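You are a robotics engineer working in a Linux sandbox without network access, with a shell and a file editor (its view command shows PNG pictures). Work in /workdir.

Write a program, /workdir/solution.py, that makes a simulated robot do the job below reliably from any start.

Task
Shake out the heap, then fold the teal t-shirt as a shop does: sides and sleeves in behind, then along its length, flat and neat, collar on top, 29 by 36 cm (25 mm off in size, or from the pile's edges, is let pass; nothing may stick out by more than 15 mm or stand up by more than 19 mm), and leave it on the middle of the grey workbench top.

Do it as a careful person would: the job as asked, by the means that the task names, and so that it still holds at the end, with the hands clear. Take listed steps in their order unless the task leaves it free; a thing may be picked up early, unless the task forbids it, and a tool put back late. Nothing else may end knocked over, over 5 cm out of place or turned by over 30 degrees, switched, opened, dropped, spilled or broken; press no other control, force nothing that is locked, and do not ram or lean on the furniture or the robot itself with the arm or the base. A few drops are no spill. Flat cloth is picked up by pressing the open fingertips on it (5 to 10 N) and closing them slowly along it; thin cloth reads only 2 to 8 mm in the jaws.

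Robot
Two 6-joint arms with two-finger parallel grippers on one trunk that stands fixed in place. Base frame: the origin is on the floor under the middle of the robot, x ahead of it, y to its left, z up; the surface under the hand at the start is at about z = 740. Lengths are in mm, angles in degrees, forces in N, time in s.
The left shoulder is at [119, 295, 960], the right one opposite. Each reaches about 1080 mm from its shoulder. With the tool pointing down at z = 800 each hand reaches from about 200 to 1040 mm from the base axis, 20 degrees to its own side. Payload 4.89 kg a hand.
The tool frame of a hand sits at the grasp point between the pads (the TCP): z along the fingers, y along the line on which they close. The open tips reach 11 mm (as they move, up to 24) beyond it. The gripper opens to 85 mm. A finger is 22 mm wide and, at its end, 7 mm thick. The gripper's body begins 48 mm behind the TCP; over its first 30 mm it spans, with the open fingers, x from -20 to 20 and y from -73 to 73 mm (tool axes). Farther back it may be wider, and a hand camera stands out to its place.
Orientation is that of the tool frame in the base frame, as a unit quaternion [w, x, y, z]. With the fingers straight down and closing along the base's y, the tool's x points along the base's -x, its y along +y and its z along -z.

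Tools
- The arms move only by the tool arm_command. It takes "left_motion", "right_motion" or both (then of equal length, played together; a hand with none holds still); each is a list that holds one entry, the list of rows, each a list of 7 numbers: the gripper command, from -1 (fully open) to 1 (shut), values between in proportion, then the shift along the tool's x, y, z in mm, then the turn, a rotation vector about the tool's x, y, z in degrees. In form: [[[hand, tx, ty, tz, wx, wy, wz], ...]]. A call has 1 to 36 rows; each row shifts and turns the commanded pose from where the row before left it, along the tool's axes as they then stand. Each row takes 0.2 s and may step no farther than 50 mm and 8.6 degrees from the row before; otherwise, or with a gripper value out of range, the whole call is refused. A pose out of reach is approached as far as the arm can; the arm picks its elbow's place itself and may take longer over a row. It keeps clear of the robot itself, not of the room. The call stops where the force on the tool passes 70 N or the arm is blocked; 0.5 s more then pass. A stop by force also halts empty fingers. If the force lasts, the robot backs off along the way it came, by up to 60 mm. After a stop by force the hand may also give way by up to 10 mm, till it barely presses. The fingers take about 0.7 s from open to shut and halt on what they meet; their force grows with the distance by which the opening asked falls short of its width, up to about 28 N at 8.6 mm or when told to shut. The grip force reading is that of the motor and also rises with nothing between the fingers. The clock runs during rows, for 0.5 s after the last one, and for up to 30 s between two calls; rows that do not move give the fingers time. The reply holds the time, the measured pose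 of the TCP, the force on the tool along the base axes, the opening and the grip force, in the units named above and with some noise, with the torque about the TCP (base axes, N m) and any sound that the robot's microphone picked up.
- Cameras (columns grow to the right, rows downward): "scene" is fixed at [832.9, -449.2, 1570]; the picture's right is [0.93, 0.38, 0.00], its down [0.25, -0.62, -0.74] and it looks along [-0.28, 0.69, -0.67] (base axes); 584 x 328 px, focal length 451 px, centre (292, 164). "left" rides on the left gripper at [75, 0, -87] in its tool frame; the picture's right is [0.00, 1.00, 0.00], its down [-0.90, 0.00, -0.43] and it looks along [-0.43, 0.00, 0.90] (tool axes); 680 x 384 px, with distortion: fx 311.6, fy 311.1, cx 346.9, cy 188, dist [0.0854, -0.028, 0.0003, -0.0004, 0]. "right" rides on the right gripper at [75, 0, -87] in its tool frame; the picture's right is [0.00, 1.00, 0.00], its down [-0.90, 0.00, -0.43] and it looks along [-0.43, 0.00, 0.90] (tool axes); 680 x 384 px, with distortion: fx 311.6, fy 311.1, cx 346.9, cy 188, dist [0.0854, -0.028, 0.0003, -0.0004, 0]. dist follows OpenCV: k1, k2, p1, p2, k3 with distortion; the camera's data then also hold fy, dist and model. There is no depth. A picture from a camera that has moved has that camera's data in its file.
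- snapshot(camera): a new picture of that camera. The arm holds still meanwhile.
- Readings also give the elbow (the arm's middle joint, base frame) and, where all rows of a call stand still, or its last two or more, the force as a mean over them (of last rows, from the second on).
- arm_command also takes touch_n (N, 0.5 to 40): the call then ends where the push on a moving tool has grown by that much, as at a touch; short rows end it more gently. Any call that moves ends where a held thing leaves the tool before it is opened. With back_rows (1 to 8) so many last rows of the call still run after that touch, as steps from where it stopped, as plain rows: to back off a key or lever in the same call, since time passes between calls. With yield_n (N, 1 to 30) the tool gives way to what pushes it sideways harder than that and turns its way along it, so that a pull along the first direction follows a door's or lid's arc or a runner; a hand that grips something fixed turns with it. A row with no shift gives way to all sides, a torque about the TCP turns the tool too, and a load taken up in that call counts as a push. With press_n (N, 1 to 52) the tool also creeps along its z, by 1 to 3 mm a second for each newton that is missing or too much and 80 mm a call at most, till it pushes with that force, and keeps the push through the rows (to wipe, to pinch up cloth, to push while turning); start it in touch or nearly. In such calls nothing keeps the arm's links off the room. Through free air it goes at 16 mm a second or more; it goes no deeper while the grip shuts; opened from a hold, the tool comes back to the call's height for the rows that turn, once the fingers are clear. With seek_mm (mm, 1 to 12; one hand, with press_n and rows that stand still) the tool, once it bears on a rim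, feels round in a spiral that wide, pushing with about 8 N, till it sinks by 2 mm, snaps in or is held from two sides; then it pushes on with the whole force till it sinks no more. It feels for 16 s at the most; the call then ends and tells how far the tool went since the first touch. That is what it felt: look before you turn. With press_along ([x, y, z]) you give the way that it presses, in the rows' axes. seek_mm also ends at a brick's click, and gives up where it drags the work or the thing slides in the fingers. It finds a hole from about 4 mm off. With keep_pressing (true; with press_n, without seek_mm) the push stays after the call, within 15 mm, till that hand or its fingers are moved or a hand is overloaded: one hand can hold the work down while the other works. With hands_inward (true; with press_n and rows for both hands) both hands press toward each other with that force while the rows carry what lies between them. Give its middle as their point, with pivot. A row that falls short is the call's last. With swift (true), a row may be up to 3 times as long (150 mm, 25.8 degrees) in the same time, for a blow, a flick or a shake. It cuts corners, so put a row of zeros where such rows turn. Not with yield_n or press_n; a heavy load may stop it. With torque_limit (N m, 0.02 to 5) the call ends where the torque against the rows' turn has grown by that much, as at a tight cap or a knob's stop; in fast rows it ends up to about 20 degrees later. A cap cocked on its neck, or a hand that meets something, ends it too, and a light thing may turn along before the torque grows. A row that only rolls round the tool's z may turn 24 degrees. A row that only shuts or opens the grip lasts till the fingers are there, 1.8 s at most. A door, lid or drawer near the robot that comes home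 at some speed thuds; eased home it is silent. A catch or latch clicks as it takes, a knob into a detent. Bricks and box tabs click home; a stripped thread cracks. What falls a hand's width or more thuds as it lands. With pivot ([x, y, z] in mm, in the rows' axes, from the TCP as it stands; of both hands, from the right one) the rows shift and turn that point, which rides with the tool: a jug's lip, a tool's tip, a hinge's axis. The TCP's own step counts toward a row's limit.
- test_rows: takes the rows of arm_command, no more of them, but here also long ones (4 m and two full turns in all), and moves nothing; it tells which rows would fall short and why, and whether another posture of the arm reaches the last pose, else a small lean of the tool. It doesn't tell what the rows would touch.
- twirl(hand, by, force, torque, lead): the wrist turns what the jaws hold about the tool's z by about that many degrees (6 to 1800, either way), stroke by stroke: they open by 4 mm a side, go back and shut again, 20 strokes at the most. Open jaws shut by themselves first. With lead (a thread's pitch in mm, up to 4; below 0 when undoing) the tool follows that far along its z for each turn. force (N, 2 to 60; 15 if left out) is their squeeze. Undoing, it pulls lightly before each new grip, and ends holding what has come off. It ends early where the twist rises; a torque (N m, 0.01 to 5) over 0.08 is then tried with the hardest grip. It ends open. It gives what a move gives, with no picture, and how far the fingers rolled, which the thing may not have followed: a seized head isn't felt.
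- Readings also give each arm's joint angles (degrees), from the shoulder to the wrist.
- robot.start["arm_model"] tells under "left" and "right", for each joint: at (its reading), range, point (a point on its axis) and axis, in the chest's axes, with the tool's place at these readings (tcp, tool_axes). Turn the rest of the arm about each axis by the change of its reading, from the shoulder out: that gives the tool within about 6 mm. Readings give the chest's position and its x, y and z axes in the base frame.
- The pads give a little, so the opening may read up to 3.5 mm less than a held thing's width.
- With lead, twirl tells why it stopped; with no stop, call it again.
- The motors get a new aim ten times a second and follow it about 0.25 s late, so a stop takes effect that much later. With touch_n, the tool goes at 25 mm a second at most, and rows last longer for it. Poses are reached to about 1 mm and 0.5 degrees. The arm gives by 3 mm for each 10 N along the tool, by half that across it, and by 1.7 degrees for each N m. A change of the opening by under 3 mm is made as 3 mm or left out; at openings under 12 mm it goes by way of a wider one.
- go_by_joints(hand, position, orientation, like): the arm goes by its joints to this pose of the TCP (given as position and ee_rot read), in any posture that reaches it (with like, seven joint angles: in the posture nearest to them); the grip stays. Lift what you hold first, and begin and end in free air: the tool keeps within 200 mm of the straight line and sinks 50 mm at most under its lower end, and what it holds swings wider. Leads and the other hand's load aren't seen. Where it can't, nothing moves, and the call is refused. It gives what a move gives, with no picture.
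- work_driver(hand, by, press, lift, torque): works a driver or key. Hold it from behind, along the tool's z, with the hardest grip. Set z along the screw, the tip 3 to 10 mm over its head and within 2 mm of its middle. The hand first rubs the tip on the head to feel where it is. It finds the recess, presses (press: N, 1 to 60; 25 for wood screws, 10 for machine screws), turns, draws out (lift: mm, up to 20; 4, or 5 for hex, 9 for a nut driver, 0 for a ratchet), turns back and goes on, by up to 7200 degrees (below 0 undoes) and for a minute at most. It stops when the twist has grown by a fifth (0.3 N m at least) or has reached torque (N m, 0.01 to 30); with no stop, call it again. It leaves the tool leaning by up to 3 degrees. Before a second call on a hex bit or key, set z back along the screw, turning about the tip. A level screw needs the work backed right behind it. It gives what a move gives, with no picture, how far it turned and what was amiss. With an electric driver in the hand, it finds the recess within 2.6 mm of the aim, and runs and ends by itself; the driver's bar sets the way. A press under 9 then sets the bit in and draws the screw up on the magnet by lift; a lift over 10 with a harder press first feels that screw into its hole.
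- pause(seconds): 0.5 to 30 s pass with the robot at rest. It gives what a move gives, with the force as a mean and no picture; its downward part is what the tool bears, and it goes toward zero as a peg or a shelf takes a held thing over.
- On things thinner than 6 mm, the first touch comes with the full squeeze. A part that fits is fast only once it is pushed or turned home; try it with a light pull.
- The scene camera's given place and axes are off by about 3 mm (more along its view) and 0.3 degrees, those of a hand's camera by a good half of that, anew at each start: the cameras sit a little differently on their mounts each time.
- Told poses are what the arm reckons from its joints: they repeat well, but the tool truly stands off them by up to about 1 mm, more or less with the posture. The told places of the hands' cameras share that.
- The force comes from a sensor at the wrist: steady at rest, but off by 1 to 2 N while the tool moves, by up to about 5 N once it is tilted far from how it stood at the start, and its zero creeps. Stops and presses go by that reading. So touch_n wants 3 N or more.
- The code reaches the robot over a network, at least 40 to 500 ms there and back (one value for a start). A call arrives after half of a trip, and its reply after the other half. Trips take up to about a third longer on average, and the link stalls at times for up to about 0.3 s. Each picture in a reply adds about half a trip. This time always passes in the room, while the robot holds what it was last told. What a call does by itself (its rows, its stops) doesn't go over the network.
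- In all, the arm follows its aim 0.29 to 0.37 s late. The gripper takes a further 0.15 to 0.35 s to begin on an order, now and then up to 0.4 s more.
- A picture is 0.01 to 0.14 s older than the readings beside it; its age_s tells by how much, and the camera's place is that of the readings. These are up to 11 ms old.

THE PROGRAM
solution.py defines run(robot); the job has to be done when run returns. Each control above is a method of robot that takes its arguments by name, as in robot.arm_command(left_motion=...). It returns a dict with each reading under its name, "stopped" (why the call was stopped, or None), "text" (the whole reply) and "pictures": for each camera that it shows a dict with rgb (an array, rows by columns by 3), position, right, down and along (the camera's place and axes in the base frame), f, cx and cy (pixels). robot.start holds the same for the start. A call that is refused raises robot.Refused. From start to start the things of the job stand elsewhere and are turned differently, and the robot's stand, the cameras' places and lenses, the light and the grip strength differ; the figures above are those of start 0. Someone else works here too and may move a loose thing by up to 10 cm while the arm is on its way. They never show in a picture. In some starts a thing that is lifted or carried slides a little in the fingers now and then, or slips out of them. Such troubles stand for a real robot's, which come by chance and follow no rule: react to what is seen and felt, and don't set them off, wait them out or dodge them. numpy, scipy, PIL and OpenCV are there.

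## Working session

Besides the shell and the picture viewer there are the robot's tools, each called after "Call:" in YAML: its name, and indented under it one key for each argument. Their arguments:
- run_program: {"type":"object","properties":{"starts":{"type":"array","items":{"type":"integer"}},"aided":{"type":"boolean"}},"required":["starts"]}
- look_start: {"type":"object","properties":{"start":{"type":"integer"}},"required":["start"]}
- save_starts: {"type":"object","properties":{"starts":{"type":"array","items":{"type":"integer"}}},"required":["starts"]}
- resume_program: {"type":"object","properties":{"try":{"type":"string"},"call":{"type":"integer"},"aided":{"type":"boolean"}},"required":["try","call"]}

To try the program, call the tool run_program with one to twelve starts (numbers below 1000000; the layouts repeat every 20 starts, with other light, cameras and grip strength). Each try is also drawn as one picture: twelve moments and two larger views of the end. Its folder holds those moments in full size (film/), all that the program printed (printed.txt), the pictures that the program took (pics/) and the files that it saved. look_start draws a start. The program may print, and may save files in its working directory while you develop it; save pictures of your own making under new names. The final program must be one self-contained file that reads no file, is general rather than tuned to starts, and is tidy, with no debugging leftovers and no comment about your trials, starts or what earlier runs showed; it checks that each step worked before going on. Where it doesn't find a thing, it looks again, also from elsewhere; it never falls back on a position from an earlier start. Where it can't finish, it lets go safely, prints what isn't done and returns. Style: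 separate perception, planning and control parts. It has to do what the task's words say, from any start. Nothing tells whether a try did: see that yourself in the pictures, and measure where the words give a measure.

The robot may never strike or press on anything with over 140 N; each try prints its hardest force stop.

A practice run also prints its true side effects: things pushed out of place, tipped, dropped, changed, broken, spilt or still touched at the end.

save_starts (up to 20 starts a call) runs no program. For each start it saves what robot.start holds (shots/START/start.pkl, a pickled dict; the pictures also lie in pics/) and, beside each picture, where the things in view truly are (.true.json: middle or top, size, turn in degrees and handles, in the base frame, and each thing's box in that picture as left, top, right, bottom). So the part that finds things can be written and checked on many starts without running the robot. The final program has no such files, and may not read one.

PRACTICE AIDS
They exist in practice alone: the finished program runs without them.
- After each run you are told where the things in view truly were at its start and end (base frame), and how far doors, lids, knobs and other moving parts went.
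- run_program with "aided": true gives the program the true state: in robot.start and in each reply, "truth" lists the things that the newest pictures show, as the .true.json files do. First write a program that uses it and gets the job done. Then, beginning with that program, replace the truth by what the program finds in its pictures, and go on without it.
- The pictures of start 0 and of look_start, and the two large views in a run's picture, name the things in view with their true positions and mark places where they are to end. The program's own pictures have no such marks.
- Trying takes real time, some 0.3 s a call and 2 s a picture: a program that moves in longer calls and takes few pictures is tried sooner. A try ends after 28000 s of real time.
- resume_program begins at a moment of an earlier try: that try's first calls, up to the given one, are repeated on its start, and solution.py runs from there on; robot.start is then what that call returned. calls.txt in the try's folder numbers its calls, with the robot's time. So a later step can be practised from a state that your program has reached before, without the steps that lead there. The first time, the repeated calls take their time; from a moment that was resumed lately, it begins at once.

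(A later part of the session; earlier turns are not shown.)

```bash
cd /workdir/dev; cat parts/a_geometry.py parts/b_view.py parts/c_bench.py parts/d_tips.py
```

```text
from collections import namedtuple
from itertools import islice, product

import cv2
import numpy as np
from scipy import ndimage, spatial
from scipy.spatial.transform import Rotation
from scipy.stats import theilslopes

HANDS = ("left", "right")
OPEN, PINCH_OPENING, SHUT = 85.0, 45.0, 0.0
CAMERA_AT = np.array([75.0, 0.0, -87.0])
CAMERA_PITCH = 25.5


# =============================================================================
# Geometry and kinematics
# =============================================================================
# A pose is [x, y, z, lean_x, lean_y, yaw]: the TCP, the horizontal way in which
# the fingers lean from straight down (its length is the angle) and the turn
# about the vertical. At yaw 0 the jaws close along y, camera towards the robot.

def vec(*values):
    return np.array(values, float)


def norm(v):
    return float(np.linalg.norm(v))


def unit(v):
    return np.asarray(v, float) / max(norm(v), 1e-9)


def heading(degrees):
    return vec(np.cos(np.radians(degrees)), np.sin(np.radians(degrees)))


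def bearing(v):
    return float(np.degrees(np.arctan2(v[1], v[0])))


def wrap(angle, period=360.0):
    return (angle + period / 2) % period - period / 2


def left_of(v):
    return vec(-v[1], v[0])


def cross(a, b):
    return vec(a[1] * b[2] - a[2] * b[1], a[2] * b[0] - a[0] * b[2], a[0] * b[1] - a[1] * b[0])


def turn(rotvec_degrees):
    return cv2.Rodrigues(np.radians(np.asarray(rotvec_degrees, float)))[0]


def tool_axes(pose):
    return turn([pose[4], -pose[3], 0]) @ turn([0, 0, pose[5]]) @ np.diag([-1.0, 1.0, -1.0])


def lean_and_yaw(axes):
    z = axes[:, 2]
    lean = unit(z[:2]) * np.degrees(np.arccos(np.clip(-z[2], -1, 1)))
    upright = turn([lean[1], -lean[0], 0]).T @ axes
    return lean, bearing(-upright[:2, 0])


def tip_depth(opening):
    """How far the fingertips reach beyond the TCP at this opening."""
    return float(np.sqrt(57.15 ** 2 - (opening / 2 - 5.4) ** 2) - 32.9)


class Arm:
    """The kinematics of one arm, from the robot's own model of it."""

    def __init__(self, hand, model, chest):
        self.side = 1.0 if hand == "left" else -1.0
        self.at = np.array(model["at"], float)
        self.points = np.array(model["point"], float) + chest
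        self.axes = np.array(model["axis"], float)
        self.tcp = np.array(model["tcp"], float) + chest
        self.base = self.points[0]
        p, across = self.points, self.axes[1]
        self.upper, self.fore = norm(cross(p[3] - p[1], across)), norm(cross(p[4] - p[3], across))
        self.span = self.upper + self.fore
        self.offset = abs((p[5] - p[0]) @ across)
        self.wrist = abs((p[6] - p[5]) @ self.axes[5])
        self.tool = norm(self.tcp - p[5] - self.axes[5] * ((p[6] - p[5]) @ self.axes[5]))

    def azimuth(self, point):
        """The bearing of the arm's plane when its wrist stands over this point."""
        d = np.asarray(point[:2]) - self.base[:2]
        return bearing(d) + self.side * np.degrees(np.arcsin(min(1.0, self.offset / norm(d))))

    def links(self, pose):
        """The two wrist centres and the roll joint's angle at this pose."""
        axes = tool_axes(pose)
        outer = pose[:3] - self.tool * axes[:, 2]
        azimuth = self.azimuth(outer)
        across = vec(*heading(azimuth + 90), 0)
        forward = unit(cross(axes[:, 2], across))
        inner = outer - self.wrist * forward + self.side * self.offset * across
        roll = np.degrees(np.arctan2(axes[:, 0] @ cross(axes[:, 2], forward), -axes[:, 0] @ forward))
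        return inner, outer, roll + 360 * round((pose[5] - azimuth - roll) / 360), abs(axes[:, 2] @ across)

    def reaches(self, pose, spare=12.0):
        inner, outer, roll, skew = self.links(pose)
        return (215 < norm(inner - self.base) < self.span - spare and abs(roll) < 171 and skew < 0.93
                and norm((outer - self.base)[:2]) > 290)

    def chain(self, pose):
        """Points along the arm at this pose: shoulder, elbow (both sides), wrists, knuckle, TCP, camera."""
        inner, outer = self.links(pose)[:2]
        axes, across = tool_axes(pose), vec(*heading(self.azimuth(outer) + 90), 0)
        far = min(norm(inner - self.base), self.span - 1)
        ahead = unit(inner - self.base)
        along = (far ** 2 + self.upper ** 2 - self.fore ** 2) / (2 * far)
        elbow = self.base + ahead * along + cross(ahead, across) * np.sqrt(max(self.upper ** 2 - along ** 2, 0))
        aside = -self.side * self.offset * across
        return np.array([self.base + aside, elbow + aside, elbow, inner, inner + aside, outer,
                         pose[:3] - 70 * axes[:, 2], pose[:3] + axes @ CAMERA_AT])

    def skeleton(self, angles):
        """Points along the arm, from its base to the TCP, at these joint angles."""
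        points, axes = np.vstack([self.points, self.tcp]), self.axes.copy()
        for i, change in enumerate(np.array(angles) - self.at):
            rotation = turn(axes[i] * change)
            points[i + 1:] = (points[i + 1:] - points[i]) @ rotation.T + points[i]
            axes[i + 1:] = axes[i + 1:] @ rotation.T
        across = axes[1]
        elbow = points[3] + across * ((points[1] - points[3]) @ across)
        knuckle = points[5] + axes[5] * ((points[6] - points[5]) @ axes[5])
        return np.array([points[0], points[1], elbow, points[3], points[4], points[5], knuckle, points[7]])


# =============================================================================
# Perception: pictures and the plan view made from them
# =============================================================================

CELL = 2.5
MAP_X, MAP_Y = np.arange(1450, 50, -CELL), np.arange(1150, -750, -CELL)
GRID = np.stack(np.meshgrid(MAP_X, MAP_Y, indexing="ij"), -1)


def to_cell(points):
    """Base (x, y) to the plan view's (column, row)."""
    return (vec(MAP_X[0], MAP_Y[0]) - np.asarray(points)[..., :2])[..., ::-1] / CELL


def to_base(cells):
    return vec(MAP_X[0], MAP_Y[0]) - np.asarray(cells, float)[..., ::-1] * CELL


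def sample(image, points):
    cells = to_cell(np.reshape(points, (-1, 2)))
    values = ndimage.map_coordinates(np.asarray(image, np.float32), cells.T[::-1], order=1)
    return values.reshape(np.shape(points)[:-1])


def disc(radius):
    size = 2 * int(round(radius / CELL)) + 1
    return cv2.getStructuringElement(cv2.MORPH_ELLIPSE, (size, size))


def morph(mask, operation, radius):
    return cv2.morphologyEx(mask.astype(np.uint8), operation, disc(radius)) > 0


def largest_blob(mask):
    count, labels, stats, _ = cv2.connectedComponentsWithStats(mask.astype(np.uint8))
    return labels == 1 + np.argmax(stats[1:, cv2.CC_STAT_AREA]) if count > 1 else mask > 0


def filled(polygon):
    mask = np.zeros(GRID.shape[:2], np.uint8)
    cv2.fillPoly(mask, [np.round(to_cell(polygon) * 8).astype(np.int32)], 1, shift=3)
    return mask > 0


class View:
    """One picture with its camera, and which of its pixels the robot hides."""

    def __init__(self, picture, balls, gains=(1.0, 1.0, 1.0)):
        self.rgb = np.asarray(picture["rgb"], np.float32) * np.float32(gains)
        self.eye = np.array(picture["position"], float)
        self.axes = np.array([picture["right"], picture["down"], picture["along"]], float)
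        self.focal = vec(picture["f"], picture.get("fy", picture["f"]))
        self.centre = vec(picture["cx"], picture["cy"])
        self.dist = np.array(picture.get("dist", np.zeros(5)), float)
        self.on_hand = "dist" in picture
        self.free = self._free_pixels(balls)

    def project(self, points):
        d = (np.asarray(points, np.float32) - self.eye.astype(np.float32)) @ self.axes.T.astype(np.float32)
        x, y = d[..., 0] / np.maximum(d[..., 2], 1), d[..., 1] / np.maximum(d[..., 2], 1)
        k1, k2, p1, p2, k3 = self.dist.tolist()
        r2 = np.minimum(x * x + y * y, 2.0)
        gain = 1 + r2 * (k1 + r2 * (k2 + r2 * k3))
        u = x * gain + 2 * p1 * x * y + p2 * (r2 + 2 * x * x)
        v = y * gain + 2 * p2 * x * y + p1 * (r2 + 2 * y * y)
        pixels = np.stack([u, v], -1) * self.focal + self.centre
        return np.where(((d[..., 2] > 1) & (r2 < 2.0))[..., None], pixels, -99).astype(np.float32)

    def rays(self, pixels):
        flat = ((np.asarray(pixels, float) - self.centre) / self.focal).reshape(-1, 1, 2)
        flat = cv2.undistortPoints(flat, np.eye(3), self.dist)[:, 0]
        rays = np.column_stack([flat, np.ones(len(flat))]) @ self.axes
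        return rays / np.linalg.norm(rays, axis=1, keepdims=True)

    def _free_pixels(self, balls):
        height, width = self.rgb.shape[:2]
        pixels = np.stack(np.meshgrid(np.arange(1.5, width, 4), np.arange(1.5, height, 4)), -1)
        towards = balls[:, :3] - self.eye
        distance = np.linalg.norm(towards, axis=1)
        apart = distance > balls[:, 3] + 15
        cosine = self.rays(pixels) @ (towards / distance[:, None])[apart].T
        hidden = (cosine > np.sqrt(1 - (balls[apart, 3] / distance[apart]) ** 2)).any(1)
        free = (~hidden).reshape(pixels.shape[:2]).astype(np.float32)
        return cv2.resize(free, (width, height)) > 0.9

    def grey_gains(self, centre, height):
        """The colour gains that make the bench top round this place look grey."""
        spots = GRID[::4, ::4][np.linalg.norm(GRID[::4, ::4] - centre, axis=-1) < 400]
        pixels = np.round(self.project(np.column_stack([spots, np.full(len(spots), height)]))).astype(int)
        pixels = pixels[((pixels >= 0) & (pixels < self.free.shape[::-1])).all(1)]
        pixels = pixels[self.free[pixels[:, 1], pixels[:, 0]]]
        colours = self.rgb[pixels[:, 1], pixels[:, 0]] + 1 if len(pixels) > 100 else self.rgb[self.free] + 1
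        return np.median(colours[:, 1:2] / colours, axis=0)

    def tealness(self):
        """Per pixel: about 0 on anything grey, about 1 on the shirt."""
        smooth = cv2.GaussianBlur(self.rgb, (0, 0), 0.7) + 4
        cool = np.minimum(smooth[..., 1], smooth[..., 2] + 10)
        tint = 1 - smooth[..., 0] / cool
        teal = tint[self.free & (cool > 50) & (tint > 0.28)]
        return tint / (np.median(teal) if len(teal) > 300 else 0.42)

    def plan(self, height):
        """Where each cell of the plan view at this height lies in the picture, and its weight."""
        points = np.dstack([GRID, np.full(GRID.shape[:2], height)]).astype(np.float32)
        pixels = self.project(points)
        border = cv2.distanceTransform(np.pad(self.free[1:-1, 1:-1], 1).astype(np.uint8), cv2.DIST_L2, 3)
        fade = cv2.remap(np.minimum(border / 12, 1), pixels, None, cv2.INTER_LINEAR)
        distance = np.linalg.norm(points - self.eye.astype(np.float32), axis=-1)
        sharpness = (self.focal[0] / distance) ** 2 * ((self.eye[2] - height) / distance) ** 3
        return pixels, (fade * sharpness * (1.0 if self.on_hand else 0.1)).astype(np.float32)


def robot_balls(arms, readings):
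    """Spheres (x, y, z, radius) that together cover both arms and grippers."""
    balls = []
    for hand, arm in arms.items():
        chain = arm.skeleton(readings[hand + "_joint angles"])
        for a, b, radius in zip(chain[:-2], chain[1:-1], (85, 75, 80, 62, 65, 65)):
            balls += [[*(a + (b - a) * t), radius] for t in np.linspace(0, 1, int(norm(b - a) / 40) + 2)]
        w, x, y, z = readings[hand + "_ee_rot"]
        axes, jaw = Rotation.from_quat([x, y, z, w]).as_matrix(), readings[hand + "_width"] / 2
        tip = tip_depth(2 * jaw)
        parts = [(0, 0, -190, 50), (0, 0, -150, 50), (0, 0, -110, 48), (75, 0, -95, 38), (40, 0, -120, 30)]
        for side in (-1, 1):
            parts += [(x, side * (jaw + 4), tip - back, 7.5) for x in (-7, 7) for back in (4, 12, 20, 28, 36)]
            parts += [(0, side * (jaw + out), tip - back, radius) for out, back, radius in
                      ((8, 22, 11), (12, 36, 14), (14, 50, 19), (28, 52, 17), (0, 60, 22), (30, 70, 22))]
        balls += [[*(readings[hand + "_position"] + axes @ part[:3]), part[3]] for part in np.array(parts)]
    return np.array(balls)


class PlanView:
    """Several views merged into one map of the bench top, seen from straight above."""

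    def __init__(self, views, height):
        self.views, self.height = views, height
        self.layers = [view.plan(height) for view in views]
        self.weight = sum(weight for _, weight in self.layers)
        self.seen = self.weight > 1e-4
        self.teal = self.merge([np.clip(view.tealness(), -0.3, 1.3) for view in views])

    def merge(self, images):
        """The weighted mean of these images, one for each of the first views."""
        total, weights = 0, 1e-9
        for image, (pixels, weight) in zip(images, self.layers):
            flat = cv2.remap(np.asarray(image, np.float32), pixels, None, cv2.INTER_LINEAR)
            total, weights = total + flat.T * weight.T, weights + weight.T
        return (total / weights).T

    def cloth(self):
        mask = morph(self.teal > 0.5, cv2.MORPH_OPEN, 3)
        return ndimage.binary_fill_holes(largest_blob(morph(mask, cv2.MORPH_CLOSE, 3)))


# =============================================================================
# Perception: the bench and what else stands on it
# =============================================================================

class Bench:
    """The bench top: its edges in the base frame, its height, and the part that is free."""

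    def __init__(self, near, far, right, left, top):
        self.near, self.far, self.right, self.left, self.top = near, far, right, left, top
        self.middle = vec(near + far, right + left) / 2
        self.things = np.zeros((0, 2))

    def area(self, margin=0.0):
        return ((GRID[..., 0] > self.near + margin) & (GRID[..., 0] < self.far - margin)
                & (GRID[..., 1] > self.right + margin) & (GRID[..., 1] < self.left - margin))

    def free_from(self):
        """The y at which the free part of the top begins."""
        return self.things[:, 1].max(initial=self.middle[1] - 330)

    def is_free(self, point):
        return self.near < point[0] < self.far and self.free_from() < point[1] < self.left


def colour_steps(plan, axis):
    """How sharply the colour changes along one axis of the plan view; nan where nothing is seen."""
    total, weights = 0, 0
    for view, (pixels, weight) in zip(plan.views, plan.layers):
        flat = cv2.GaussianBlur(cv2.remap(np.log(view.rgb + 8), pixels, None, cv2.INTER_LINEAR), (0, 0), 1.2)
        change = np.roll(flat, 3, axis) - np.roll(flat, -3, axis)
        shade = change.mean(-1, keepdims=True)
        usable = morph(weight > 1e-4, cv2.MORPH_ERODE, 15) * (1.0 if view.on_hand else 0.3)
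        total = total + usable * (0.5 * np.abs(shade[..., 0]) + 2 * np.linalg.norm(change - shade, axis=-1))
        weights = weights + usable
    return np.where(weights > 0, total / np.maximum(weights, 1e-6), np.nan)


def find_bench(plan, inside):
    """The bench round this point of it, by the first long straight edge to each side; None if one is unseen."""
    def edge(steps, places, across, band, start, way):
        lines = steps[:, (across > band[0]) & (across < band[1])]
        enough = np.isfinite(lines).sum(1) > 40
        strength = np.zeros(len(places))
        strength[enough] = np.nanpercentile(lines[enough], 35, axis=1)
        order = np.argsort(way * places)
        order = order[way * (places[order] - start) > 200]
        hits = np.flatnonzero(strength[order] > 0.13)
        if not len(hits):
            return None
        close = order[hits[0]:hits[0] + 8]
        return float(np.average(places[close], weights=np.maximum(strength[close] - strength[close].max() / 2, 0)))

    along_x, along_y = colour_steps(plan, 0), colour_steps(plan, 1).T
    band = (inside[1] - 250, inside[1] + 500)
    near, far = (edge(along_x, MAP_X, MAP_Y, band, inside[0], way) for way in (-1, 1))
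    if near is None or far is None:
        return None
    right, left = (edge(along_y, MAP_Y, MAP_X, (near + 20, far - 20), inside[1], way) for way in (-1, 1))
    return None if right is None or left is None else Bench(near, far, right, left, plan.height)


def find_things(views, bench):
    """Outline points of whatever else stands on the bench, to the right of the shirt."""
    plan = PlanView([view for view in views if view.on_hand], bench.top + 35)
    steps = np.fmax(colour_steps(plan, 0), colour_steps(plan, 1))
    shirt = morph(plan.teal > 0.25, cv2.MORPH_DILATE, 40)
    edges = (np.nan_to_num(steps) > 0.11) & bench.area(45) & ~shirt & (GRID[..., 1] < bench.middle[1] - 100)
    count, labels, stats, _ = cv2.connectedComponentsWithStats(edges.astype(np.uint8))
    long = [i for i in range(1, count) if max(stats[i, 2:4]) * CELL > 110]
    return GRID[np.isin(labels, long)][::5]


# =============================================================================
# Perception: the ends of the cloth
# =============================================================================

def tip_towards(mask, direction, inset=24.0):
    """A place to pinch just inside the cloth's farthest point that way, and the bearing into the cloth there."""
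    points = GRID[morph(mask, cv2.MORPH_OPEN, 5)]
    reach = points @ direction
    tip = points[reach > reach.max() - 3]
    tip = tip[np.argmin(np.linalg.norm(tip - tip.mean(0), axis=1))]
    inwards = unit(points[np.linalg.norm(points - tip, axis=1) < 60].mean(0) - tip)
    return tip + inwards * inset, bearing(inwards)


def lowest_height(view, line):
    """The height of the lowest cloth that hangs on the vertical line through this point; None if none shows."""
    mask = largest_blob(morph((view.tealness() > 0.55) & view.free, cv2.MORPH_OPEN, 5))
    rows, columns = np.nonzero(mask[::2, ::2])
    if len(rows) < 40:
        return None
    rays = view.rays(np.column_stack([columns, rows]) * 2.0)
    across = line - view.eye[:2]
    return float(np.min(view.eye[2] + rays[:, 2] * (across @ across) / np.maximum(rays[:, :2] @ across, 1e-6)))
```

```bash
cd /workdir/dev; cat parts/e_shirt.py parts/f_strip.py parts/k_poses.py parts/l_plan.py
```

```text
# =============================================================================
# Perception: the shirt's outline
# =============================================================================
# The shirt's own frame has u across it from the middle and v up from the hem.

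HALF_WIDTH, LENGTH, SHIRT_AREA = 240.0, 680.0, 350000.0
HEM_CORNER, ARMPIT, CUFF_LOW, CUFF_TIP = vec(HALF_WIDTH, 0), vec(HALF_WIDTH, 401), vec(287, 388), vec(369, 516)
NECK_SIDE, COLLAR_TIP, NAPE = vec(90, 668), vec(77, LENGTH), vec(0, 656)
SEAMS = {"hem": (vec(0, 0), HEM_CORNER), "side": (HEM_CORNER, ARMPIT), "cuff": (ARMPIT, CUFF_LOW, CUFF_TIP),
         "shoulder": (CUFF_TIP, vec(202, 618), NECK_SIDE), "neck": (NECK_SIDE, COLLAR_TIP, vec(45, 661), NAPE)}
HALF_OUTLINE = np.vstack([corner for corners in SEAMS.values() for corner in corners]).astype(np.float32)


def shoulder_height(u):
    line = np.array(SEAMS["shoulder"][::-1])
    return float(np.interp(abs(u), line[:, 0], line[:, 1]))


class Pattern:
    """Points along the flat shirt's outline between two heights, with their outward normals, part and side."""

    def __init__(self, low, high, step=8.0):
        rows = [((a + (b - a) * t) * (side, 1), -left_of(unit(b - a)) * (side, 1), (name, side))
                for name, corners in SEAMS.items() for a, b in zip(corners[:-1], corners[1:])
                for t in np.arange(0.5, max(1, round(norm(b - a) / step))) / max(1, round(norm(b - a) / step))
                for side in (-1, 1)]
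        points, normals, self.parts = zip(*[row for row in rows if low <= row[0][1] <= high])
        self.points, self.normals, self.low, self.high = np.array(points), np.array(normals), low, high
        self.tree = spatial.cKDTree(np.hstack([self.points, 22 * self.normals]))


WHOLE, TOP, BOTTOM = Pattern(-np.inf, np.inf), Pattern(360, np.inf), Pattern(-np.inf, 220)


class Outline:
    """Evenly spaced points along a blob's edge, with their outward normals."""

    def __init__(self, mask, step=8.0):
        contour = max(cv2.findContours(mask.astype(np.uint8), cv2.RETR_EXTERNAL, cv2.CHAIN_APPROX_NONE)[0], key=len)
        points = ndimage.gaussian_filter1d(to_base(contour[:, 0]), 1.5, axis=0, mode="wrap")
        run = np.concatenate([[0], np.cumsum(np.linalg.norm(np.diff(points, axis=0), axis=1))])
        points = np.column_stack([np.interp(np.arange(0, run[-1], step), run, points[:, k]) for k in (0, 1)])
        tangents = np.roll(points, -1, 0) - np.roll(points, 1, 0)
        normals = tangents[:, ::-1] * (1, -1) / np.maximum(np.linalg.norm(tangents, axis=1, keepdims=True), 1e-6)
        self.normals = normals * np.sign(np.sum(normals * (points - points.mean(0))))
        self.points = points + self.normals * CELL / 2

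    def keep(self, chosen):
        self.points, self.normals = self.points[chosen], self.normals[chosen]


class Placement:
    """A pattern laid over the plan view: the middle of its hem, and the bearing from there to the collar."""

    def __init__(self, origin, angle, pattern=WHOLE):
        self.origin, self.angle, self.pattern = np.array(origin, float), angle, pattern
        self.up = heading(angle)
        self.axes = np.array([-left_of(self.up), self.up])

    def at(self, u, v):
        return self.origin + vec(u, v) @ self.axes

    def own(self, points):
        return (np.asarray(points) - self.origin) @ self.axes.T

    def misfit(self, outline):
        """For each outline point: how far it is off the pattern, how far outwards, and the pattern's normal there."""
        own = self.own(outline.points)
        distance, index = self.pattern.tree.query(np.hstack([own, 22 * outline.normals @ self.axes.T]))
        normals = self.pattern.normals[index]
        return distance, np.sum((own - self.pattern.points[index]) * normals, 1), normals @ self.axes

    def refined(self, outline, widths=(25, 18, 12, 9, 9)):
        placement = self
        for width in widths:
            distance, off, normal = placement.misfit(outline)
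            weight = np.exp(-(distance / width) ** 2 / 4)
            pivot = np.average(outline.points, axis=0, weights=weight + 1e-9)
            lever = outline.points - pivot
            slopes = np.column_stack([normal, (lever[:, 0] * normal[:, 1] - lever[:, 1] * normal[:, 0]) / 300])
            slopes = slopes * weight[:, None]
            step = np.linalg.solve(slopes.T @ slopes + 0.3 * np.eye(3), slopes.T @ (off * weight))
            shift = step[:2] + left_of(placement.origin - pivot) * step[2] / 300
            placement = Placement(placement.origin + shift, placement.angle + np.degrees(step[2] / 300), self.pattern)
        return placement

    def score(self, outline):
        """The length of outline that lies on the pattern, less what sticks out of it."""
        depth = np.array([cv2.pointPolygonTest(HALF_OUTLINE, (abs(u) + 1e-3, v), True)
                          for u, v in self.own(outline.points).tolist() if self.pattern.low < v < self.pattern.high])
        on = np.exp(-(self.misfit(outline)[0] / 11) ** 2 / 2)
        return 8.0 * float(on.sum() - np.clip(-depth / 40 - 0.4, 0, 1.5).sum())

    def matched(self, outline, within=14.0):
        """The share of each part and side of the pattern that the outline follows."""
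        tree = spatial.cKDTree(np.hstack([self.own(outline.points), 12 * outline.normals @ self.axes.T]))
        near = tree.query(np.hstack([self.pattern.points, 12 * self.pattern.normals]))[0] < within
        return {part: float(np.mean(near[[p == part for p in self.pattern.parts]])) for part in set(self.pattern.parts)}

    def end(self, outline, pattern, shifts):
        """The best placement of one end of the shirt alone; pleats may have drawn it in from this one."""
        tries = [Placement(self.origin + shift * self.up, self.angle, pattern).refined(outline) for shift in shifts]
        return max(tries, key=lambda placement: placement.score(outline))


def place_pattern(outline):
    """The ways in which the flat shirt can lie under this outline, as (score, placement), best first."""
    guesses, size, step, middle = [], 240, 10.0, outline.points.mean(0)
    for angle in range(0, 360, 5):
        axes = Placement((0, 0), angle).axes
        i, j = np.nonzero(outline.normals @ (WHOLE.normals @ axes).T > 0.96)
        cells = np.clip((outline.points[i] - WHOLE.points[j] @ axes - middle) / step + size / 2, 0, size - 1)
        votes = np.zeros((size, size), np.float32)
        np.add.at(votes, tuple(cells.astype(int).T), 1)
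        votes = cv2.GaussianBlur(votes, (0, 0), 1.0)
        for _ in range(2):
            peak = np.unravel_index(np.argmax(votes), votes.shape)
            guesses.append((float(votes[peak]), (vec(*peak) + 0.5 - size / 2) * step + middle, angle))
            cv2.circle(votes, (int(peak[1]), int(peak[0])), 6, 0, -1)
    placements = [Placement(origin, angle).refined(outline)
                  for _, origin, angle in sorted(guesses, key=lambda guess: -guess[0])[:36]]
    return sorted(((placement.score(outline), placement) for placement in placements), key=lambda entry: -entry[0])


def find_print(plan, mask):
    """The cells in which the white chest print shows."""
    light = plan.merge([view.rgb[..., 0] for view in plan.views if view.on_hand])
    inner = morph(mask, cv2.MORPH_ERODE, 12)
    usual = np.median(light[inner]) if inner.any() else np.inf
    return GRID[inner & (light > 2.0 * usual) & (plan.teal < 0.6)]


class Layout:
    """How the shirt lies on the bench, as one look shows it."""

    def __init__(self, plan, bench):
        self.bench = bench
        self.mask = plan.cloth() & bench.area()
        self.share = self.mask.sum() * CELL ** 2 / SHIRT_AREA
        self.found, self.known, self.score = self.share > 0.03, False, 0.0
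        if not self.found:
            return
        self.outline = Outline(self.mask)
        self.outline.keep((sample(bench.area(8), self.outline.points) > 0.5)
                          & (sample(plan.seen, self.outline.points + 8 * self.outline.normals) > 0.9))
        self.print = find_print(plan, self.mask)
        self.print_area = len(self.print) * CELL ** 2
        found = sorted(((score + self._print_agrees(placement), placement)
                        for score, placement in place_pattern(self.outline)), key=lambda entry: -entry[0])
        self.score, self.whole = found[0]
        self.rival = max([0] + [score for score, other in found if abs(wrap(other.angle - self.whole.angle)) > 30])
        self.known = self.score > 560 and self.score - self.rival > 180
        self.top = self.whole.end(self.outline, TOP, range(0, -121, -30))
        self.bottom = self.whole.end(self.outline, BOTTOM, range(0, 121, 30))
        self.matched = {**self.top.matched(self.outline), **self.bottom.matched(self.outline)}

    def _print_agrees(self, placement):
        if self.print_area < 200:
            return 0.0
        u, v = placement.own(self.print).T
        return 300.0 * float(np.mean((np.abs(u) < 120) & (v > 370) & (v < 560)))

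    def edge_along(self, start, direction, reach=45.0):
        """How far from the start the cloth ends that way, if it does so within reach."""
        steps = np.arange(-reach, reach, 1.0)
        inside = sample(self.mask, start + steps[:, None] * direction) > 0.5
        return float(steps[inside].max()) + 0.5 if inside[0] and not inside[-1] else None

    def side_edge(self, side, about, heights=range(30, 620, 45)):
        """The cloth's edge on one side, near this distance from the middle, as rows of (v, distance)."""
        offs = [(v, self.edge_along(self.whole.at(side * about, v), side * self.whole.axes[0], 60)) for v in heights]
        return np.array([(v, about + off) for v, off in offs if off is not None]).reshape(-1, 2)

    def side_is_flat(self, side):
        """Whether the body lies flat and square on this side, from the hem to the shoulder."""
        pleated = norm(self.top.at(side * 150, 330) - self.bottom.at(side * 150, 330)) > 35
        return bool(not pleated and self.matched["side", side] > 0.6 and self.matched["hem", side] > 0.7
                    and self.matched["shoulder", side] > 0.35)


class Oblong:
    """The folded shirt measured as an oblong whose length runs near a given bearing."""

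    def __init__(self, mask, angle):
        u, v = np.arange(-330, 331, 2.0), np.arange(-480, 481, 2.0)
        grid = np.stack(np.meshgrid(u, v), -1)
        self.place = Placement(GRID[mask].mean(0), angle)
        for _ in range(3):
            inside = sample(mask, self.place.origin + grid @ self.place.axes) > 0.5
            rows = np.flatnonzero(inside.sum(1) > 0.6 * inside.sum(1).max())[8:-8]
            low = u[inside[rows].argmax(1)] - 1
            high = u[len(u) - 1 - inside[rows, ::-1].argmax(1)] + 1
            slope, middle = theilslopes((low + high)[::4] / 2, v[rows][::4])[:2]
            measured, self.place = self.place, Placement(self.place.at(middle, 0),
                                                         self.place.angle - np.degrees(np.arctan(slope)))
        self.place, self.heights, self.sides = measured, v[rows], np.array([low, high])
        columns = np.flatnonzero(np.abs(u) < 110)
        self.bottom = float(np.median(v[inside[:, columns].argmax(0)])) - 1
        self.top = float(np.percentile(v[len(v) - 1 - inside[::-1, columns].argmax(0)], 93)) + 1
        self.width, self.length = float(np.median(high - low)), self.top - self.bottom
        own = self.place.own(GRID[mask])
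        self.sticks_out = float(max(np.abs(own[:, 0]).max() - self.width / 2, self.bottom - own[:, 1].min(),
                                    own[:, 1].max() - self.top))
        self.middle = self.place.at(0, (self.top + self.bottom) / 2)

    def side_at(self, side, v):
        return float(np.median(self.sides[int(side > 0), np.abs(self.heights - v) < 40]))


# =============================================================================
# Planning: poses that the arms can reach
# =============================================================================

class Mishap(Exception):
    """A step cannot be done, or did not do what it should."""


def raised(pose, height):
    return pose + vec(0, 0, height, 0, 0, 0)


def all_raised(poses, height):
    return {hand: raised(pose, height) for hand, pose in poses.items()}


def with_jaws(poses, opening):
    return {hand: np.append(pose, opening) for hand, pose in poses.items()}


def air_pose(arm, point, yaw, lean=(0.0, 0.0), most=110):
    """A pose at this point that leans as asked, or outwards or inwards from that as the reach demands."""
    outwards = unit(np.asarray(point[:2]) - arm.base[:2])
    for extra in [*range(0, most + 1, 4), *range(-4, -61, -4)]:
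        pose = vec(*point, *(outwards * extra + lean), yaw)
        if arm.reaches(pose, 16):
            return pose
    return None


def air_poses(arms, points, yaws, least=0.0):
    """Poses for the hands at these points, all drawn towards the robot by the same step until they are in reach."""
    shift = vec(0, 0, 0)
    for _ in range(80):
        poses = {hand: air_pose(arms[hand], point + shift, yaws[hand], least * unit((point - arms[hand].base)[:2]))
                 for hand, point in points.items()}
        stuck = [hand for hand, pose in poses.items() if pose is None]
        if not stuck:
            return poses
        arm = arms[stuck[0]]
        home = arm.base + vec(450, -arm.side * 100, 200) - points[stuck[0]] - shift
        shift += 10 * unit(home * (1, 1 if len(points) == 1 else 0.2, 1))
    raise Mishap("no pose within reach")


def arm_balls(arm, pose):
    chain, share = arm.chain(pose), np.linspace(0, 1, 8)[:, None]
    return np.vstack([np.column_stack([a + (b - a) * share, np.full(8, radius)])
                      for a, b, radius in zip(chain[:-1], chain[1:], (105, 105, 52, 45, 45, 48, 35))])


def gap_between(left, right):
    return float(np.min(spatial.distance.cdist(left[:, :3], right[:, :3]) - left[:, 3:] - right[:, 3]))


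def clearance(arms, poses):
    """The smallest gap between the two arms at these poses."""
    return gap_between(*(arm_balls(arms[hand], poses[hand]) for hand in HANDS))


def route(arms, start, goal):
    """Waypoints from these poses to those on which the arms keep apart: together, in turn, or by a step back."""
    def least_gap(stops):
        legs = zip([start, *stops], stops)
        return min(clearance(arms, {hand: a[hand] + (b[hand] - a[hand]) * t for hand in HANDS})
                   for a, b in legs for t in (0.15, 0.3, 0.45, 0.6, 0.8))

    options = [[goal], [{**start, "right": goal["right"]}, goal], [{**start, "left": goal["left"]}, goal]]
    aside = air_pose(arms["right"], start["right"][:3] + vec(-30, -260, 70), start["right"][5])
    if aside is not None:
        options.append([{**start, "right": aside}, {**goal, "right": aside}, goal])
    return max(options, key=lambda stops: min(least_gap(stops), 40))


def carry_poses(arms, start, tips):
    """Poses that take the shut fingertips of both hands through these points, leaning as little as reach and room
    allow; None if there are none."""
    leans = [vec(0, 0)] + [heading(way) * angle for way in range(0, 360, 45) for angle in (10, 20, 30, 42, 55, 70)]
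    best = [(0.0, [start])]
    for points in tips:
        choices = []
        for hand in HANDS:
            room = points[hand][2] - min(step[hand][2] for step in tips)
            poses = [tip_pose(points[hand], lean, start[hand][5], SHUT) for lean in leans if norm(lean) < 43 + room / 3]
            choices.append([(pose, arm_balls(arms[hand], pose)) for pose in poses if arms[hand].reaches(pose, 16)])
        pairs = sorted(((norm(left[3:5]) + norm(right[3:5]) + 4 * max(0.0, 35 - gap_between(left_balls, right_balls)),
                         {"left": left, "right": right})
                        for left, left_balls in choices[0] for right, right_balls in choices[1]), key=lambda p: p[0])
        if not pairs:
            return None
        best = [min(((total + cost + sum(norm((poses[hand] - path[-1][hand])[3:5]) ** 2 for hand in HANDS) / 30,
                      path + [poses]) for total, path in best), key=lambda entry: entry[0])
                for cost, poses in pairs[:40]]
    return min(best, key=lambda entry: entry[0])[1][1:]


def camera_pose(arm, eye, target, yaw):
    """A pose from which the hand's camera looks at the target, from the eye or as near as the arm gets."""
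    eye = np.array(eye, float)
    for _ in range(60):
        along = unit(target - eye)
        for twist in (0, -15, 15, -30):
            top = vec(*-heading(yaw + twist), 0)
            top = unit(top - along * (top @ along))
            axes = np.column_stack([top, np.cross(along, top), along]) @ turn([0, CAMERA_PITCH, 0])
            lean, spin = lean_and_yaw(axes)
            pose = vec(*(eye - axes @ CAMERA_AT), *lean, yaw + wrap(spin - yaw))
            if arm.reaches(pose):
                return pose
        eye += 15 * unit(arm.base + vec(400, -arm.side * 150, 300) - eye)
    raise Mishap("no view within reach")


def tip_pose(point, lean, yaw, opening):
    """The pose that puts the lowest part of the fingertips at this point."""
    pose = vec(*point, *lean, yaw)
    axes = tool_axes(pose)
    pose[:3] -= axes[:, 2] * tip_depth(opening)
    pose[2] += 11 * abs(axes[2, 0])
    return pose


def pinch_choices(arm, point, closing, near_yaw, most_skew):
    """Yields (cost, pose) with both fingertips on the point: upright and closing along this bearing come first."""
    options = [(abs(skew) + abs(lean) + abs(yaw - near_yaw) / 10, lean, yaw)
               for skew in range(-most_skew, most_skew + 1, 15) for lean in (-45, -36, -28, -20, -10, 0, 10, 20, 28, 35)
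               for yaw in wrap(closing - 90 + skew, 180) + vec(-180, 0, 180) if abs(yaw - arm.azimuth(point)) < 190]
    for cost, lean, yaw in sorted(options) if norm(point[:2] - arm.base[:2]) < 1060 else []:
        pose = tip_pose(point, heading(yaw) * lean, yaw, PINCH_OPENING)
        if arm.reaches(pose) and arm.reaches(raised(pose, 70)):
            yield cost, pose


# =============================================================================
# Planning: where to take hold of the shirt
# =============================================================================

PILE_WIDTH, PILE_LENGTH = 290.0, 360.0
FOLD_U = PILE_WIDTH / 2 + 3
HEM_TUCK, TOP_HALF, GRIP_U = 140.0, 352.0, 112.0
Spot = namedtuple("Spot", "point closing")
Hold = namedtuple("Hold", "spots side on_line")


def tip_spot(mask, direction):
    point, inwards = tip_towards(mask, unit(direction))
    return Spot(point, inwards + 90)


def end_spot(layout, place, u, v, way, within=22.0):
    """A spot just inside the shirt's top edge (way 1) or hem (way -1), if the edge is where it should be."""
    off = layout.edge_along(place.at(u, v), way * place.up, within)
    return None if off is None else Spot(place.at(u, v + way * (off - 20)), place.angle + 90)


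def top_spots(layout, side):
    """Spots at the collar end of one side, as (cost, spot, on the fold line)."""
    place, matched, spots = layout.top, layout.matched, []
    sure = matched["shoulder", side] + matched["neck", side] + 0.5 * matched["cuff", side]
    for cost, u in ((0.0, FOLD_U), (1.5, NECK_SIDE[0] + 15)):
        spot = end_spot(layout, place, side * u, shoulder_height(u), 1)
        if spot and sure > 0.6:
            spots.append((cost + max(0.0, 2 - sure), spot, u == FOLD_U))
    tip = tip_spot(layout.mask, side * layout.whole.axes[0] + 0.8 * layout.whole.up)
    u, v = layout.whole.own(tip.point)
    if v > 400 and side * u > 60:
        spots.append((5 - matched["cuff", side], tip, False))
    return spots


def hem_spots(layout, side):
    """Spots at the hem of one side, as (cost, spot, on the fold line)."""
    place, matched, spots = layout.bottom, layout.matched, []
    spot = end_spot(layout, place, side * FOLD_U, 0, -1)
    if spot and matched["hem", side] > 0.6 and matched["side", side] > 0.5:
        spots.append((2 - matched["hem", side] - matched["side", side], spot, True))
    tip = tip_spot(layout.mask, 0.7 * side * layout.whole.axes[0] - layout.whole.up)
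    u, v = layout.whole.own(tip.point)
    if v < 220 and side * u > 0:
        spots.append((1.2 + norm(vec(side * u, v) - HEM_CORNER) / 150, tip, False))
    return spots


def pinch_poses(arms, bench, spots, near_yaw=70, most_skew=45):
    """The best poses for pinching these spots at once; None if the hands cannot get there."""
    for count in (1, 45):
        choices = []
        for hand, spot in spots.items():
            found = pinch_choices(arms[hand], vec(*spot.point, bench.top), spot.closing, near_yaw, most_skew)
            choices.append([(cost, pose, [arm_balls(arms[hand], raised(pose, height)) for height in (0, 70)])
                            for cost, pose in islice(found, count)])
            if not choices[-1]:
                return None
        for pair in sorted(product(*choices), key=lambda pair: sum(choice[0] for choice in pair)):
            if len(pair) < 2 or all(gap_between(*balls) > 18 for balls in zip(pair[0][2], pair[1][2])):
                return {hand: choice[1] for hand, choice in zip(spots, pair)}
    return None


def worth_trying(spots, failed):
    """Whether these spots have failed fewer than two times."""
    return sum(all(norm(spot.point - old[hand].point) < 25 for hand, spot in spots.items())
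               for old in failed if old.keys() == spots.keys()) < 2


def choose_side_hold(layout, arms, failed):
    """The best hold along a side, the left hand at the shoulder and the right at the hem; None if none is in reach."""
    options = []
    for side in (1, -1):
        for (top_cost, top, top_on), (hem_cost, hem, hem_on) in product(top_spots(layout, side), hem_spots(layout, side)):
            spots = {"left": top, "right": hem}
            swing = abs(wrap(bearing(top.point - hem.point) - 90))
            poses = swing < 125 and worth_trying(spots, failed) and pinch_poses(arms, layout.bench, spots)
            if poses:
                lean = max(norm(pose[3:5]) for pose in poses.values())
                options.append((top_cost + hem_cost + lean / 40 + swing / 120, Hold(spots, side, top_on and hem_on)))
    return min(options, key=lambda option: option[0])[1] if options else None


def overhangs(layout, hold):
    """How far the shirt will reach beyond the right hand and down from the line between the hands, and whether
    its narrow part will hang on the robot's side."""
    right, left = (layout.whole.own(hold.spots[hand].point) for hand in ("right", "left"))
    along = unit(right - left)
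    across = (WHOLE.points - right) @ left_of(along)
    flap_near = hold.side * layout.whole.axes[0] @ left_of(hold.spots["left"].point - hold.spots["right"].point) > 0
    return min(110.0, float(np.max((WHOLE.points - right) @ along))), float(np.abs(across).max()), bool(flap_near)


def choose_tips(layout, arms, failed):
    """Two neighbouring tips of a half-spread shirt for the two hands; None if it has none within reach."""
    hull = to_base(cv2.convexHull(cv2.findNonZero(layout.mask.astype(np.uint8)))[:, 0])
    gaps = spatial.distance.cdist(hull, hull)
    ends = hull[list(np.unravel_index(np.argmax(gaps), gaps.shape))]
    aside = (hull - ends[0]) @ left_of(unit(ends[1] - ends[0]))
    if np.abs(aside).max() < 170:
        return None
    third = tip_spot(layout.mask, left_of(unit(ends[1] - ends[0])) * np.sign(aside[np.argmax(np.abs(aside))]))
    for end, other in sorted((ends, ends[::-1]), key=lambda pair: pair[0][1]):
        tip = tip_spot(layout.mask, end - other)
        for spots in ({"left": third, "right": tip}, {"left": tip, "right": third}):
            if (norm(tip.point - third.point) > 280 and worth_trying(spots, failed)
                    and pinch_poses(arms, layout.bench, spots, most_skew=90)):
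                return spots
    return None


def choose_tip(layout, arms, ways, failed):
    """The cloth's tip for the left hand towards the first of these bearings that has one within reach."""
    for way in ways:
        spots = {"left": tip_spot(layout.mask & layout.bench.area(12), heading(way))}
        if worth_trying(spots, failed) and pinch_poses(arms, layout.bench, spots, most_skew=90):
            return spots
    return None


def ways_round(layout):
    """Bearings all round the cloth, beginning with the one in which it sticks out farthest."""
    cloth = GRID[layout.mask]
    middle = cloth.mean(0)
    first = bearing(cloth[np.argmax(np.linalg.norm(cloth - middle, axis=1))] - middle)
    return [first + 137 * step for step in range(12)]


def folded_side(layout):
    """The side (1 or -1) that is folded in on its line while the other lies flat and the print shows; else None."""
    for side in (1, -1):
        edge = layout.side_edge(side, PILE_WIDTH / 2)
        if (layout.known and layout.print_area > 2500 and layout.side_is_flat(-side) and len(edge) > 11
                and np.abs(np.polyval(np.polyfit(*edge.T, 1), [0, 640]) - PILE_WIDTH / 2).max() < 25):
            return side
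    return None


def second_side_spots(layout, side):
    """Spots at shoulder and hem that lie one pile's width from the folded side; None if an edge is astray."""
    line = np.polyfit(*layout.side_edge(side, PILE_WIDTH / 2).T, 1)
    spots = []
    for place, way, v in ((layout.top, 1, shoulder_height(FOLD_U)), (layout.bottom, -1, 0.0)):
        u = place.own(layout.whole.at(side * (np.polyval(line, v) - PILE_WIDTH - 5), v))[0]
        spots.append(end_spot(layout, place, u, shoulder_height(u) if way > 0 else 0, way))
    return None if None in spots else dict(zip(HANDS, spots))


def across_spots(strip, v):
    """Spots near both long edges of the strip at this place along it, the left hand's on the far side."""
    middle = (strip.side_at(1, v) + strip.side_at(-1, v)) / 2
    points = sorted((strip.place.at(middle + side * GRIP_U, v) for side in (-1, 1)), key=lambda point: -point[0])
    return {hand: Spot(point, strip.place.angle) for hand, point in zip(HANDS, points)}


def strip_place(arms, bench):
    """Where to lay the strip, as the x of its middle line and the y of its hem: such that the pile ends as near the
    middle of the top as the right hand's reach allows."""
    least_x, least_y = max(bench.near + 275, 600.0), bench.free_from() + 65
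    best = vec(max(least_x, bench.middle[0] - 30), max(least_y, bench.middle[1] - 120))
    for share in np.linspace(0, 1, 11):
        x, y = best + (vec(least_x, least_y) - best) * share
        spots = {"right": Spot(vec(x - GRIP_U + 15, y + LENGTH - TOP_HALF + 15), 90.0)}
        if pinch_poses(arms, bench, spots, near_yaw=0, most_skew=0):
            break
    return x, y
```

```bash
cd /workdir/dev; cat d1.py d2.py build.py devlog.py t8.py t13.py; ls ../runs; nproc; free -g
```

```text
from devlog import log
import os,re,pickle
START=int(re.findall(r'\d+',os.getcwd())[-1]) if 'start' in os.getcwd() else 0
_print=print
def print(*a): _print(*a); log('>>',*a)
def describe(l):
    if l.score: log('LOOK share %.2f score %.0f rival %.0f angle %.0f print %.0f'%(l.share,l.score,l.rival,l.whole.angle,l.print_area),' '.join('%s %.1f/%.1f'%(k,l.matched[k,-1],l.matched[k,1]) for k in SEAMS))
_pinch=Handler.pinch
def pinch(s,spots,aside=(),**c):
    p=pinch_poses(s.arms,s.bench,spots,**c); log('pinch',p and {h:q.round().tolist() for h,q in p.items()}); _pinch(s,spots,aside,**c)
Handler.pinch=pinch
_relay=Handler.relay
def relay(s,layout,hold,face_up):
    log('HOLD',hold.side,hold.on_line,{h:layout.whole.own(p.point).round().tolist() for h,p in hold.spots.items()},'face up',face_up,np.round(overhangs(layout,hold)),np.round(strip_place(s.arms,s.bench))); _relay(s,layout,hold,face_up)
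Handler.relay=relay
class Dev(Job):
    def survey(s):
        l=super().survey(); b=s.bench
        pickle.dump((b.near,b.far,b.right,b.left,b.top,b.things,s.rig.gains),open('bench.pkl','wb'))
        log('bench',np.round([b.near,b.far,b.right,b.left]),b.free_from()); return l
    def look(s):
        l=super().look(); describe(l)
        if s.stage>=STRIP and l.found:
            o=s.shape=Oblong(l.mask,s.collar_way); w=o.sides[1]-o.sides[0]; sh=s.rig.robot.shirt()
            s.line='stage %d widths %s len %.0f out %.0f angle %.0f mid %s'%(s.stage,[int(np.median(a)) for a in np.array_split(w,5)],o.length,o.sticks_out,o.place.angle,o.middle.round())
            if sh:
                c=np.array(sh['corners'])[:,:2]; own=np.array(sh['own_corners'])
                s.line+=' | true sides %s top %d hem from top %s z %s'%(np.linalg.norm(c-np.roll(c,1,0),axis=1).round(),sh['top_z'],(o.place.own(own[:2,:2])-(0,o.top)).round().tolist(),own[:,2])
            log('SHAPE',s.line)
        return l
    def inspect(s):
        rig,b,c=s.rig,s.bench,s.shape.middle
        rig.move(*rig.travel({'left':camera_pose(rig.arms['left'],vec(c[0]-200,c[1]+330,b.top+200),vec(*c,b.top),-60),'right':camera_pose(rig.arms['right'],vec(c[0]-300,c[1]-230,b.top+200),vec(*c,b.top),40)},OPEN))
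        rig.view('left'); rig.view('right')
VAR={0:dict(),1:dict(ARC_EXTRA=50),2:dict(GRIP_U=95),3:dict(HEM_TUCK=115),4:dict(GRIP_U=122),14:dict()}
def run(robot):
    globals().update(VAR.get(START,{})); log(VAR.get(START))
    s=Dev(Logged(robot)); print(s.run())
    if s.stage==PILE: s.inspect()
"""build.py EXP... : solution.py = parts + experiment files (development build)"""
import sys,glob
src=''.join(open(f).read() for f in sorted(glob.glob('/workdir/dev/parts/*.py')))
open('/workdir/dev/sol.py','w').write(src)
if len(sys.argv)>1:
    src+='\n\nimport sys; sys.path.insert(0,"/workdir/dev")\nfrom devlog import Logged\n'+''.join(open(f).read() for f in sys.argv[1:])
    open('/workdir/solution.py','w').write(src)
"""Development only: wraps the robot to log calls, pictures and truth."""
import time,pickle,numpy as np
class Logged:
    def __init__(s,robot):
        s._r=robot; s.Refused=robot.Refused; s.t0=time.time(); s.n=0; s.k=0
        s.start=dict(robot.start); s.last=s.start; s.truth=s.start.get('truth')
        if 'arm_model' not in s.start:
            s.start['arm_model']=pickle.load(open('/workdir/shots/0/start.pkl','rb'))['arm_model']
    def shirt(s):
        sh=[t for t in (s.truth or []) if 'shirt' in t['name']]
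        return sh[0] if sh else None
    def __getattr__(s,name):
        f=getattr(s._r,name)
        def g(**kw):
            t=time.time(); r=f(**kw); s.k+=1
            if r.get('truth'): s.truth=r['truth']
            if name=='snapshot':
                cam=kw['camera']
                pickle.dump(dict(pic=r['pictures'][cam],truth=r.get('truth'),state={k:v for k,v in s.last.items() if k not in('pictures','text')},cam=cam),open('s%03d_%s.pkl'%(s.k,cam),'wb'))
                sh=s.shirt()
                log('  #%d snap'%s.k,cam,'' if not sh or not r.get('truth') else 'oc %s neck %s open %.2f top %d'%(np.array(sh['own_corners'],int).tolist(),np.array(sh['neck'],int).tolist(),sh['lies_open'],sh['top_z']))
            elif 'time' in r:
                hs=[h for h in('left','right') if h+'_motion' in kw]
                log('  #%d [%4.0f +%.0f] t=%.1f (+%.1f, %s rows)'%(s.k,time.time()-s.t0,time.time()-t,r['time'],r['time']-s.last.get('time',0),len(kw[hs[0]+'_motion'][0]) if hs else name),{k:v for k,v in kw.items() if 'motion' not in k} or '',*['%s %s F%s w%.1f g%.0f'%(h[0].upper(),np.round(r[h+'_position']).astype(int).tolist(),r[h+'_wrist_force'],r[h+'_width'],r[h+'_grasp_force']) for h in hs],r['stopped'] or '',*[l for l in r['text'].split('\n') if not l.startswith(('left_','right_','time','chest','left joints','right joints','stopped'))])
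                s.last=r
            return r
        return g
def log(*a):
    with open('log.txt','a') as f: print(*a,file=f)
"""dry run with synthetic plan views: t8.py START:mode (a = first side laid away)"""
import os,sys,glob,pickle,numpy as np; sys.path.insert(0,'/workdir/dev'); sys.path.insert(0,'/workdir')
from fake import Fake
import solution as S
os.makedirs('/tmp/fk',exist_ok=True); os.chdir('/tmp/fk')
class Plan:
    def __init__(s,mask,face): s.mask=mask; s.seen=np.ones_like(mask); s.face=face
    def cloth(s): return s.mask
def shirt(p,lo=-999,hi=999,top=999,bot=-999,face=0):
    half=S.HALF_OUTLINE; full=np.vstack([half,half[::-1]*(-1,1)])
    m=S.filled(np.array([p.at(*q) for q in full])); o=p.own(S.GRID)
    pr=S.GRID[(abs(o[...,0])<60)&(abs(o[...,1]-470)<20)] if face else np.zeros((0,2))
    return m&(o[...,0]>lo)&(o[...,0]<hi)&(o[...,1]<top)&(o[...,1]>bot),pr
real=S.find_print
S.find_print=lambda plan,m: plan.face if hasattr(plan,'face') else real(plan,m)
for a in sys.argv[1:]:
    k,mode=a.split(':'); k=int(k)
    open('log.txt','w'); print('== start',a)
    f=Fake(k,lambda cam: pickle.load(open(sorted(glob.glob('/workdir/runs/*_start%d/s*%s.pkl'%(k,cam)))[0],'rb'))['pic'])
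    j=S.Dev(S.Logged(f)); seq=[]
    def look():
        b=j.bench; y0=b.free_from()
        if not seq:
            x,y=S.strip_place(j.rig.arms,b); away='a' in mode
            if not away: x=max(b.near+60,440)+145
            P=S.Placement((x,y),90); tri=S.filled(np.array([(b.near+40,y0+80),(b.near+40,y0+830),(b.near+500,y0+330)]))
            full=shirt(S.Placement((b.near+270,y0+40),104),-190 if away else -999,999,face=1)
            seq.extend([(tri,np.zeros((0,2))),full,shirt(P,*((-999,145) if away else (-145,999)),face=1),shirt(P,-145,145,face=1),shirt(P,-145,145,bot=140,face=1),shirt(P,-145,145,bot=330,face=1)])
            if 'm' in mode: seq.insert(1,shirt(S.Placement((b.near+300,y0+700),-90)))
            j.i=0
        m=S.vec(b.near+230,(y0+b.left)/2)
        j.look_from({'left':m+S.vec(0,180),'right':m-S.vec(0,230)},110)
        l=S.Layout(Plan(*seq[min(j.i,len(seq)-1)]),b); j.i+=1; S.describe(l); return l
    j.look=look
    j.handler=None
    S.Handler.trailing_tip=lambda s:S.Spot(S.vec(max(s.bench.near+170,500),s.bench.free_from()+200),0)
    print(j.run())
    if 's' in mode:
        for hands in(['left'],['right'],S.HANDS):
            j.rig.move(*j.rig.travel(j.handler.abreast({'left':700,'right':100},{'left':90,'right':90})(460,600,20)))
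            j.rig.move({h:[*j.rig.pose(h),0] for h in hands}); j.handler.set_down()
    if 'v' in mode: print(''.join(l[:200].rstrip()+'\n' for l in open('log.txt') if not l.startswith('  #')))
    print('time',f.r['time'])
from fitshow import *
import re
for run in sorted(glob.glob('/workdir/runs/'+sys.argv[1])):
    if not os.path.exists(run+'/log.txt'): continue
    L=open(run+'/log.txt').read().split('\n'); b=bench_of(run); last=None
    G={int(os.path.basename(g[0])[1:4]):g for g in groups(run) if len(g)>=3}
    for l in L:
        if l.startswith(('HOLD','TUCK','>> Folding the second')): last=l
        m=re.match(r'  #(\d+) snap left',l)
        if m and int(m[1]) in G and last:
            vs=[load(f) for f in G[int(m[1])]]; lay=Layout(PlanView(vs,748),b); sh=[v.shirt for v in vs if v.shirt][-1]
            if lay.known and ('True {' in last or not last.startswith('HOLD')):
                own=np.array(sh['own_corners'])[:,:2]; N=np.array(sh['neck'][:2]); p=lay.top
                o=Oblong(lay.mask,lay.whole.angle); q=Placement(N-656*o.place.up,o.place.angle) if not last.startswith('HOLD') else lay.whole
                out=[]
                for side in(-1,1):
                    e=[lay.edge_along(q.at(side*160,v),side*q.axes[0],60) for v in(25,120,250,400,520,610)]
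                    out.append([None if x is None else int(160+x) for x in e])
                print(run[-11:],m[1],re.sub(r"'|left|right|\.0|:",'',last)[:75],'|',out,'hem',q.own(own[:2])[:,0].round(),'N',q.own(N).round())
            last=None
002_start6
003_start6
004_start1
004_start2
004_start6
005_start0
005_start1
005_start12
005_start13
005_start14
005_start15
005_start2
005_start3
005_start4
005_start5
005_start7
005_start8
006_start0
006_start1
006_start2
006_start3
006_start4
006_start5
007_start0
007_start1
007_start2
007_start3
007_start4
007_start5
008_start0
009_start1
010_start0
010_start1
010_start2
011_start13
011_start14
011_start16
011_start18
011_start20
011_start7
012_start16
013_start16
014_start16
015_start16
016_start16
017_start16
018_start16
019_start0
019_start1
019_start14
019_start2
019_start3
019_start4
2
               total        used        free      shared  buff/cache   available
Mem:               3           0           3           0           0           3
Swap:              0           0           0
```

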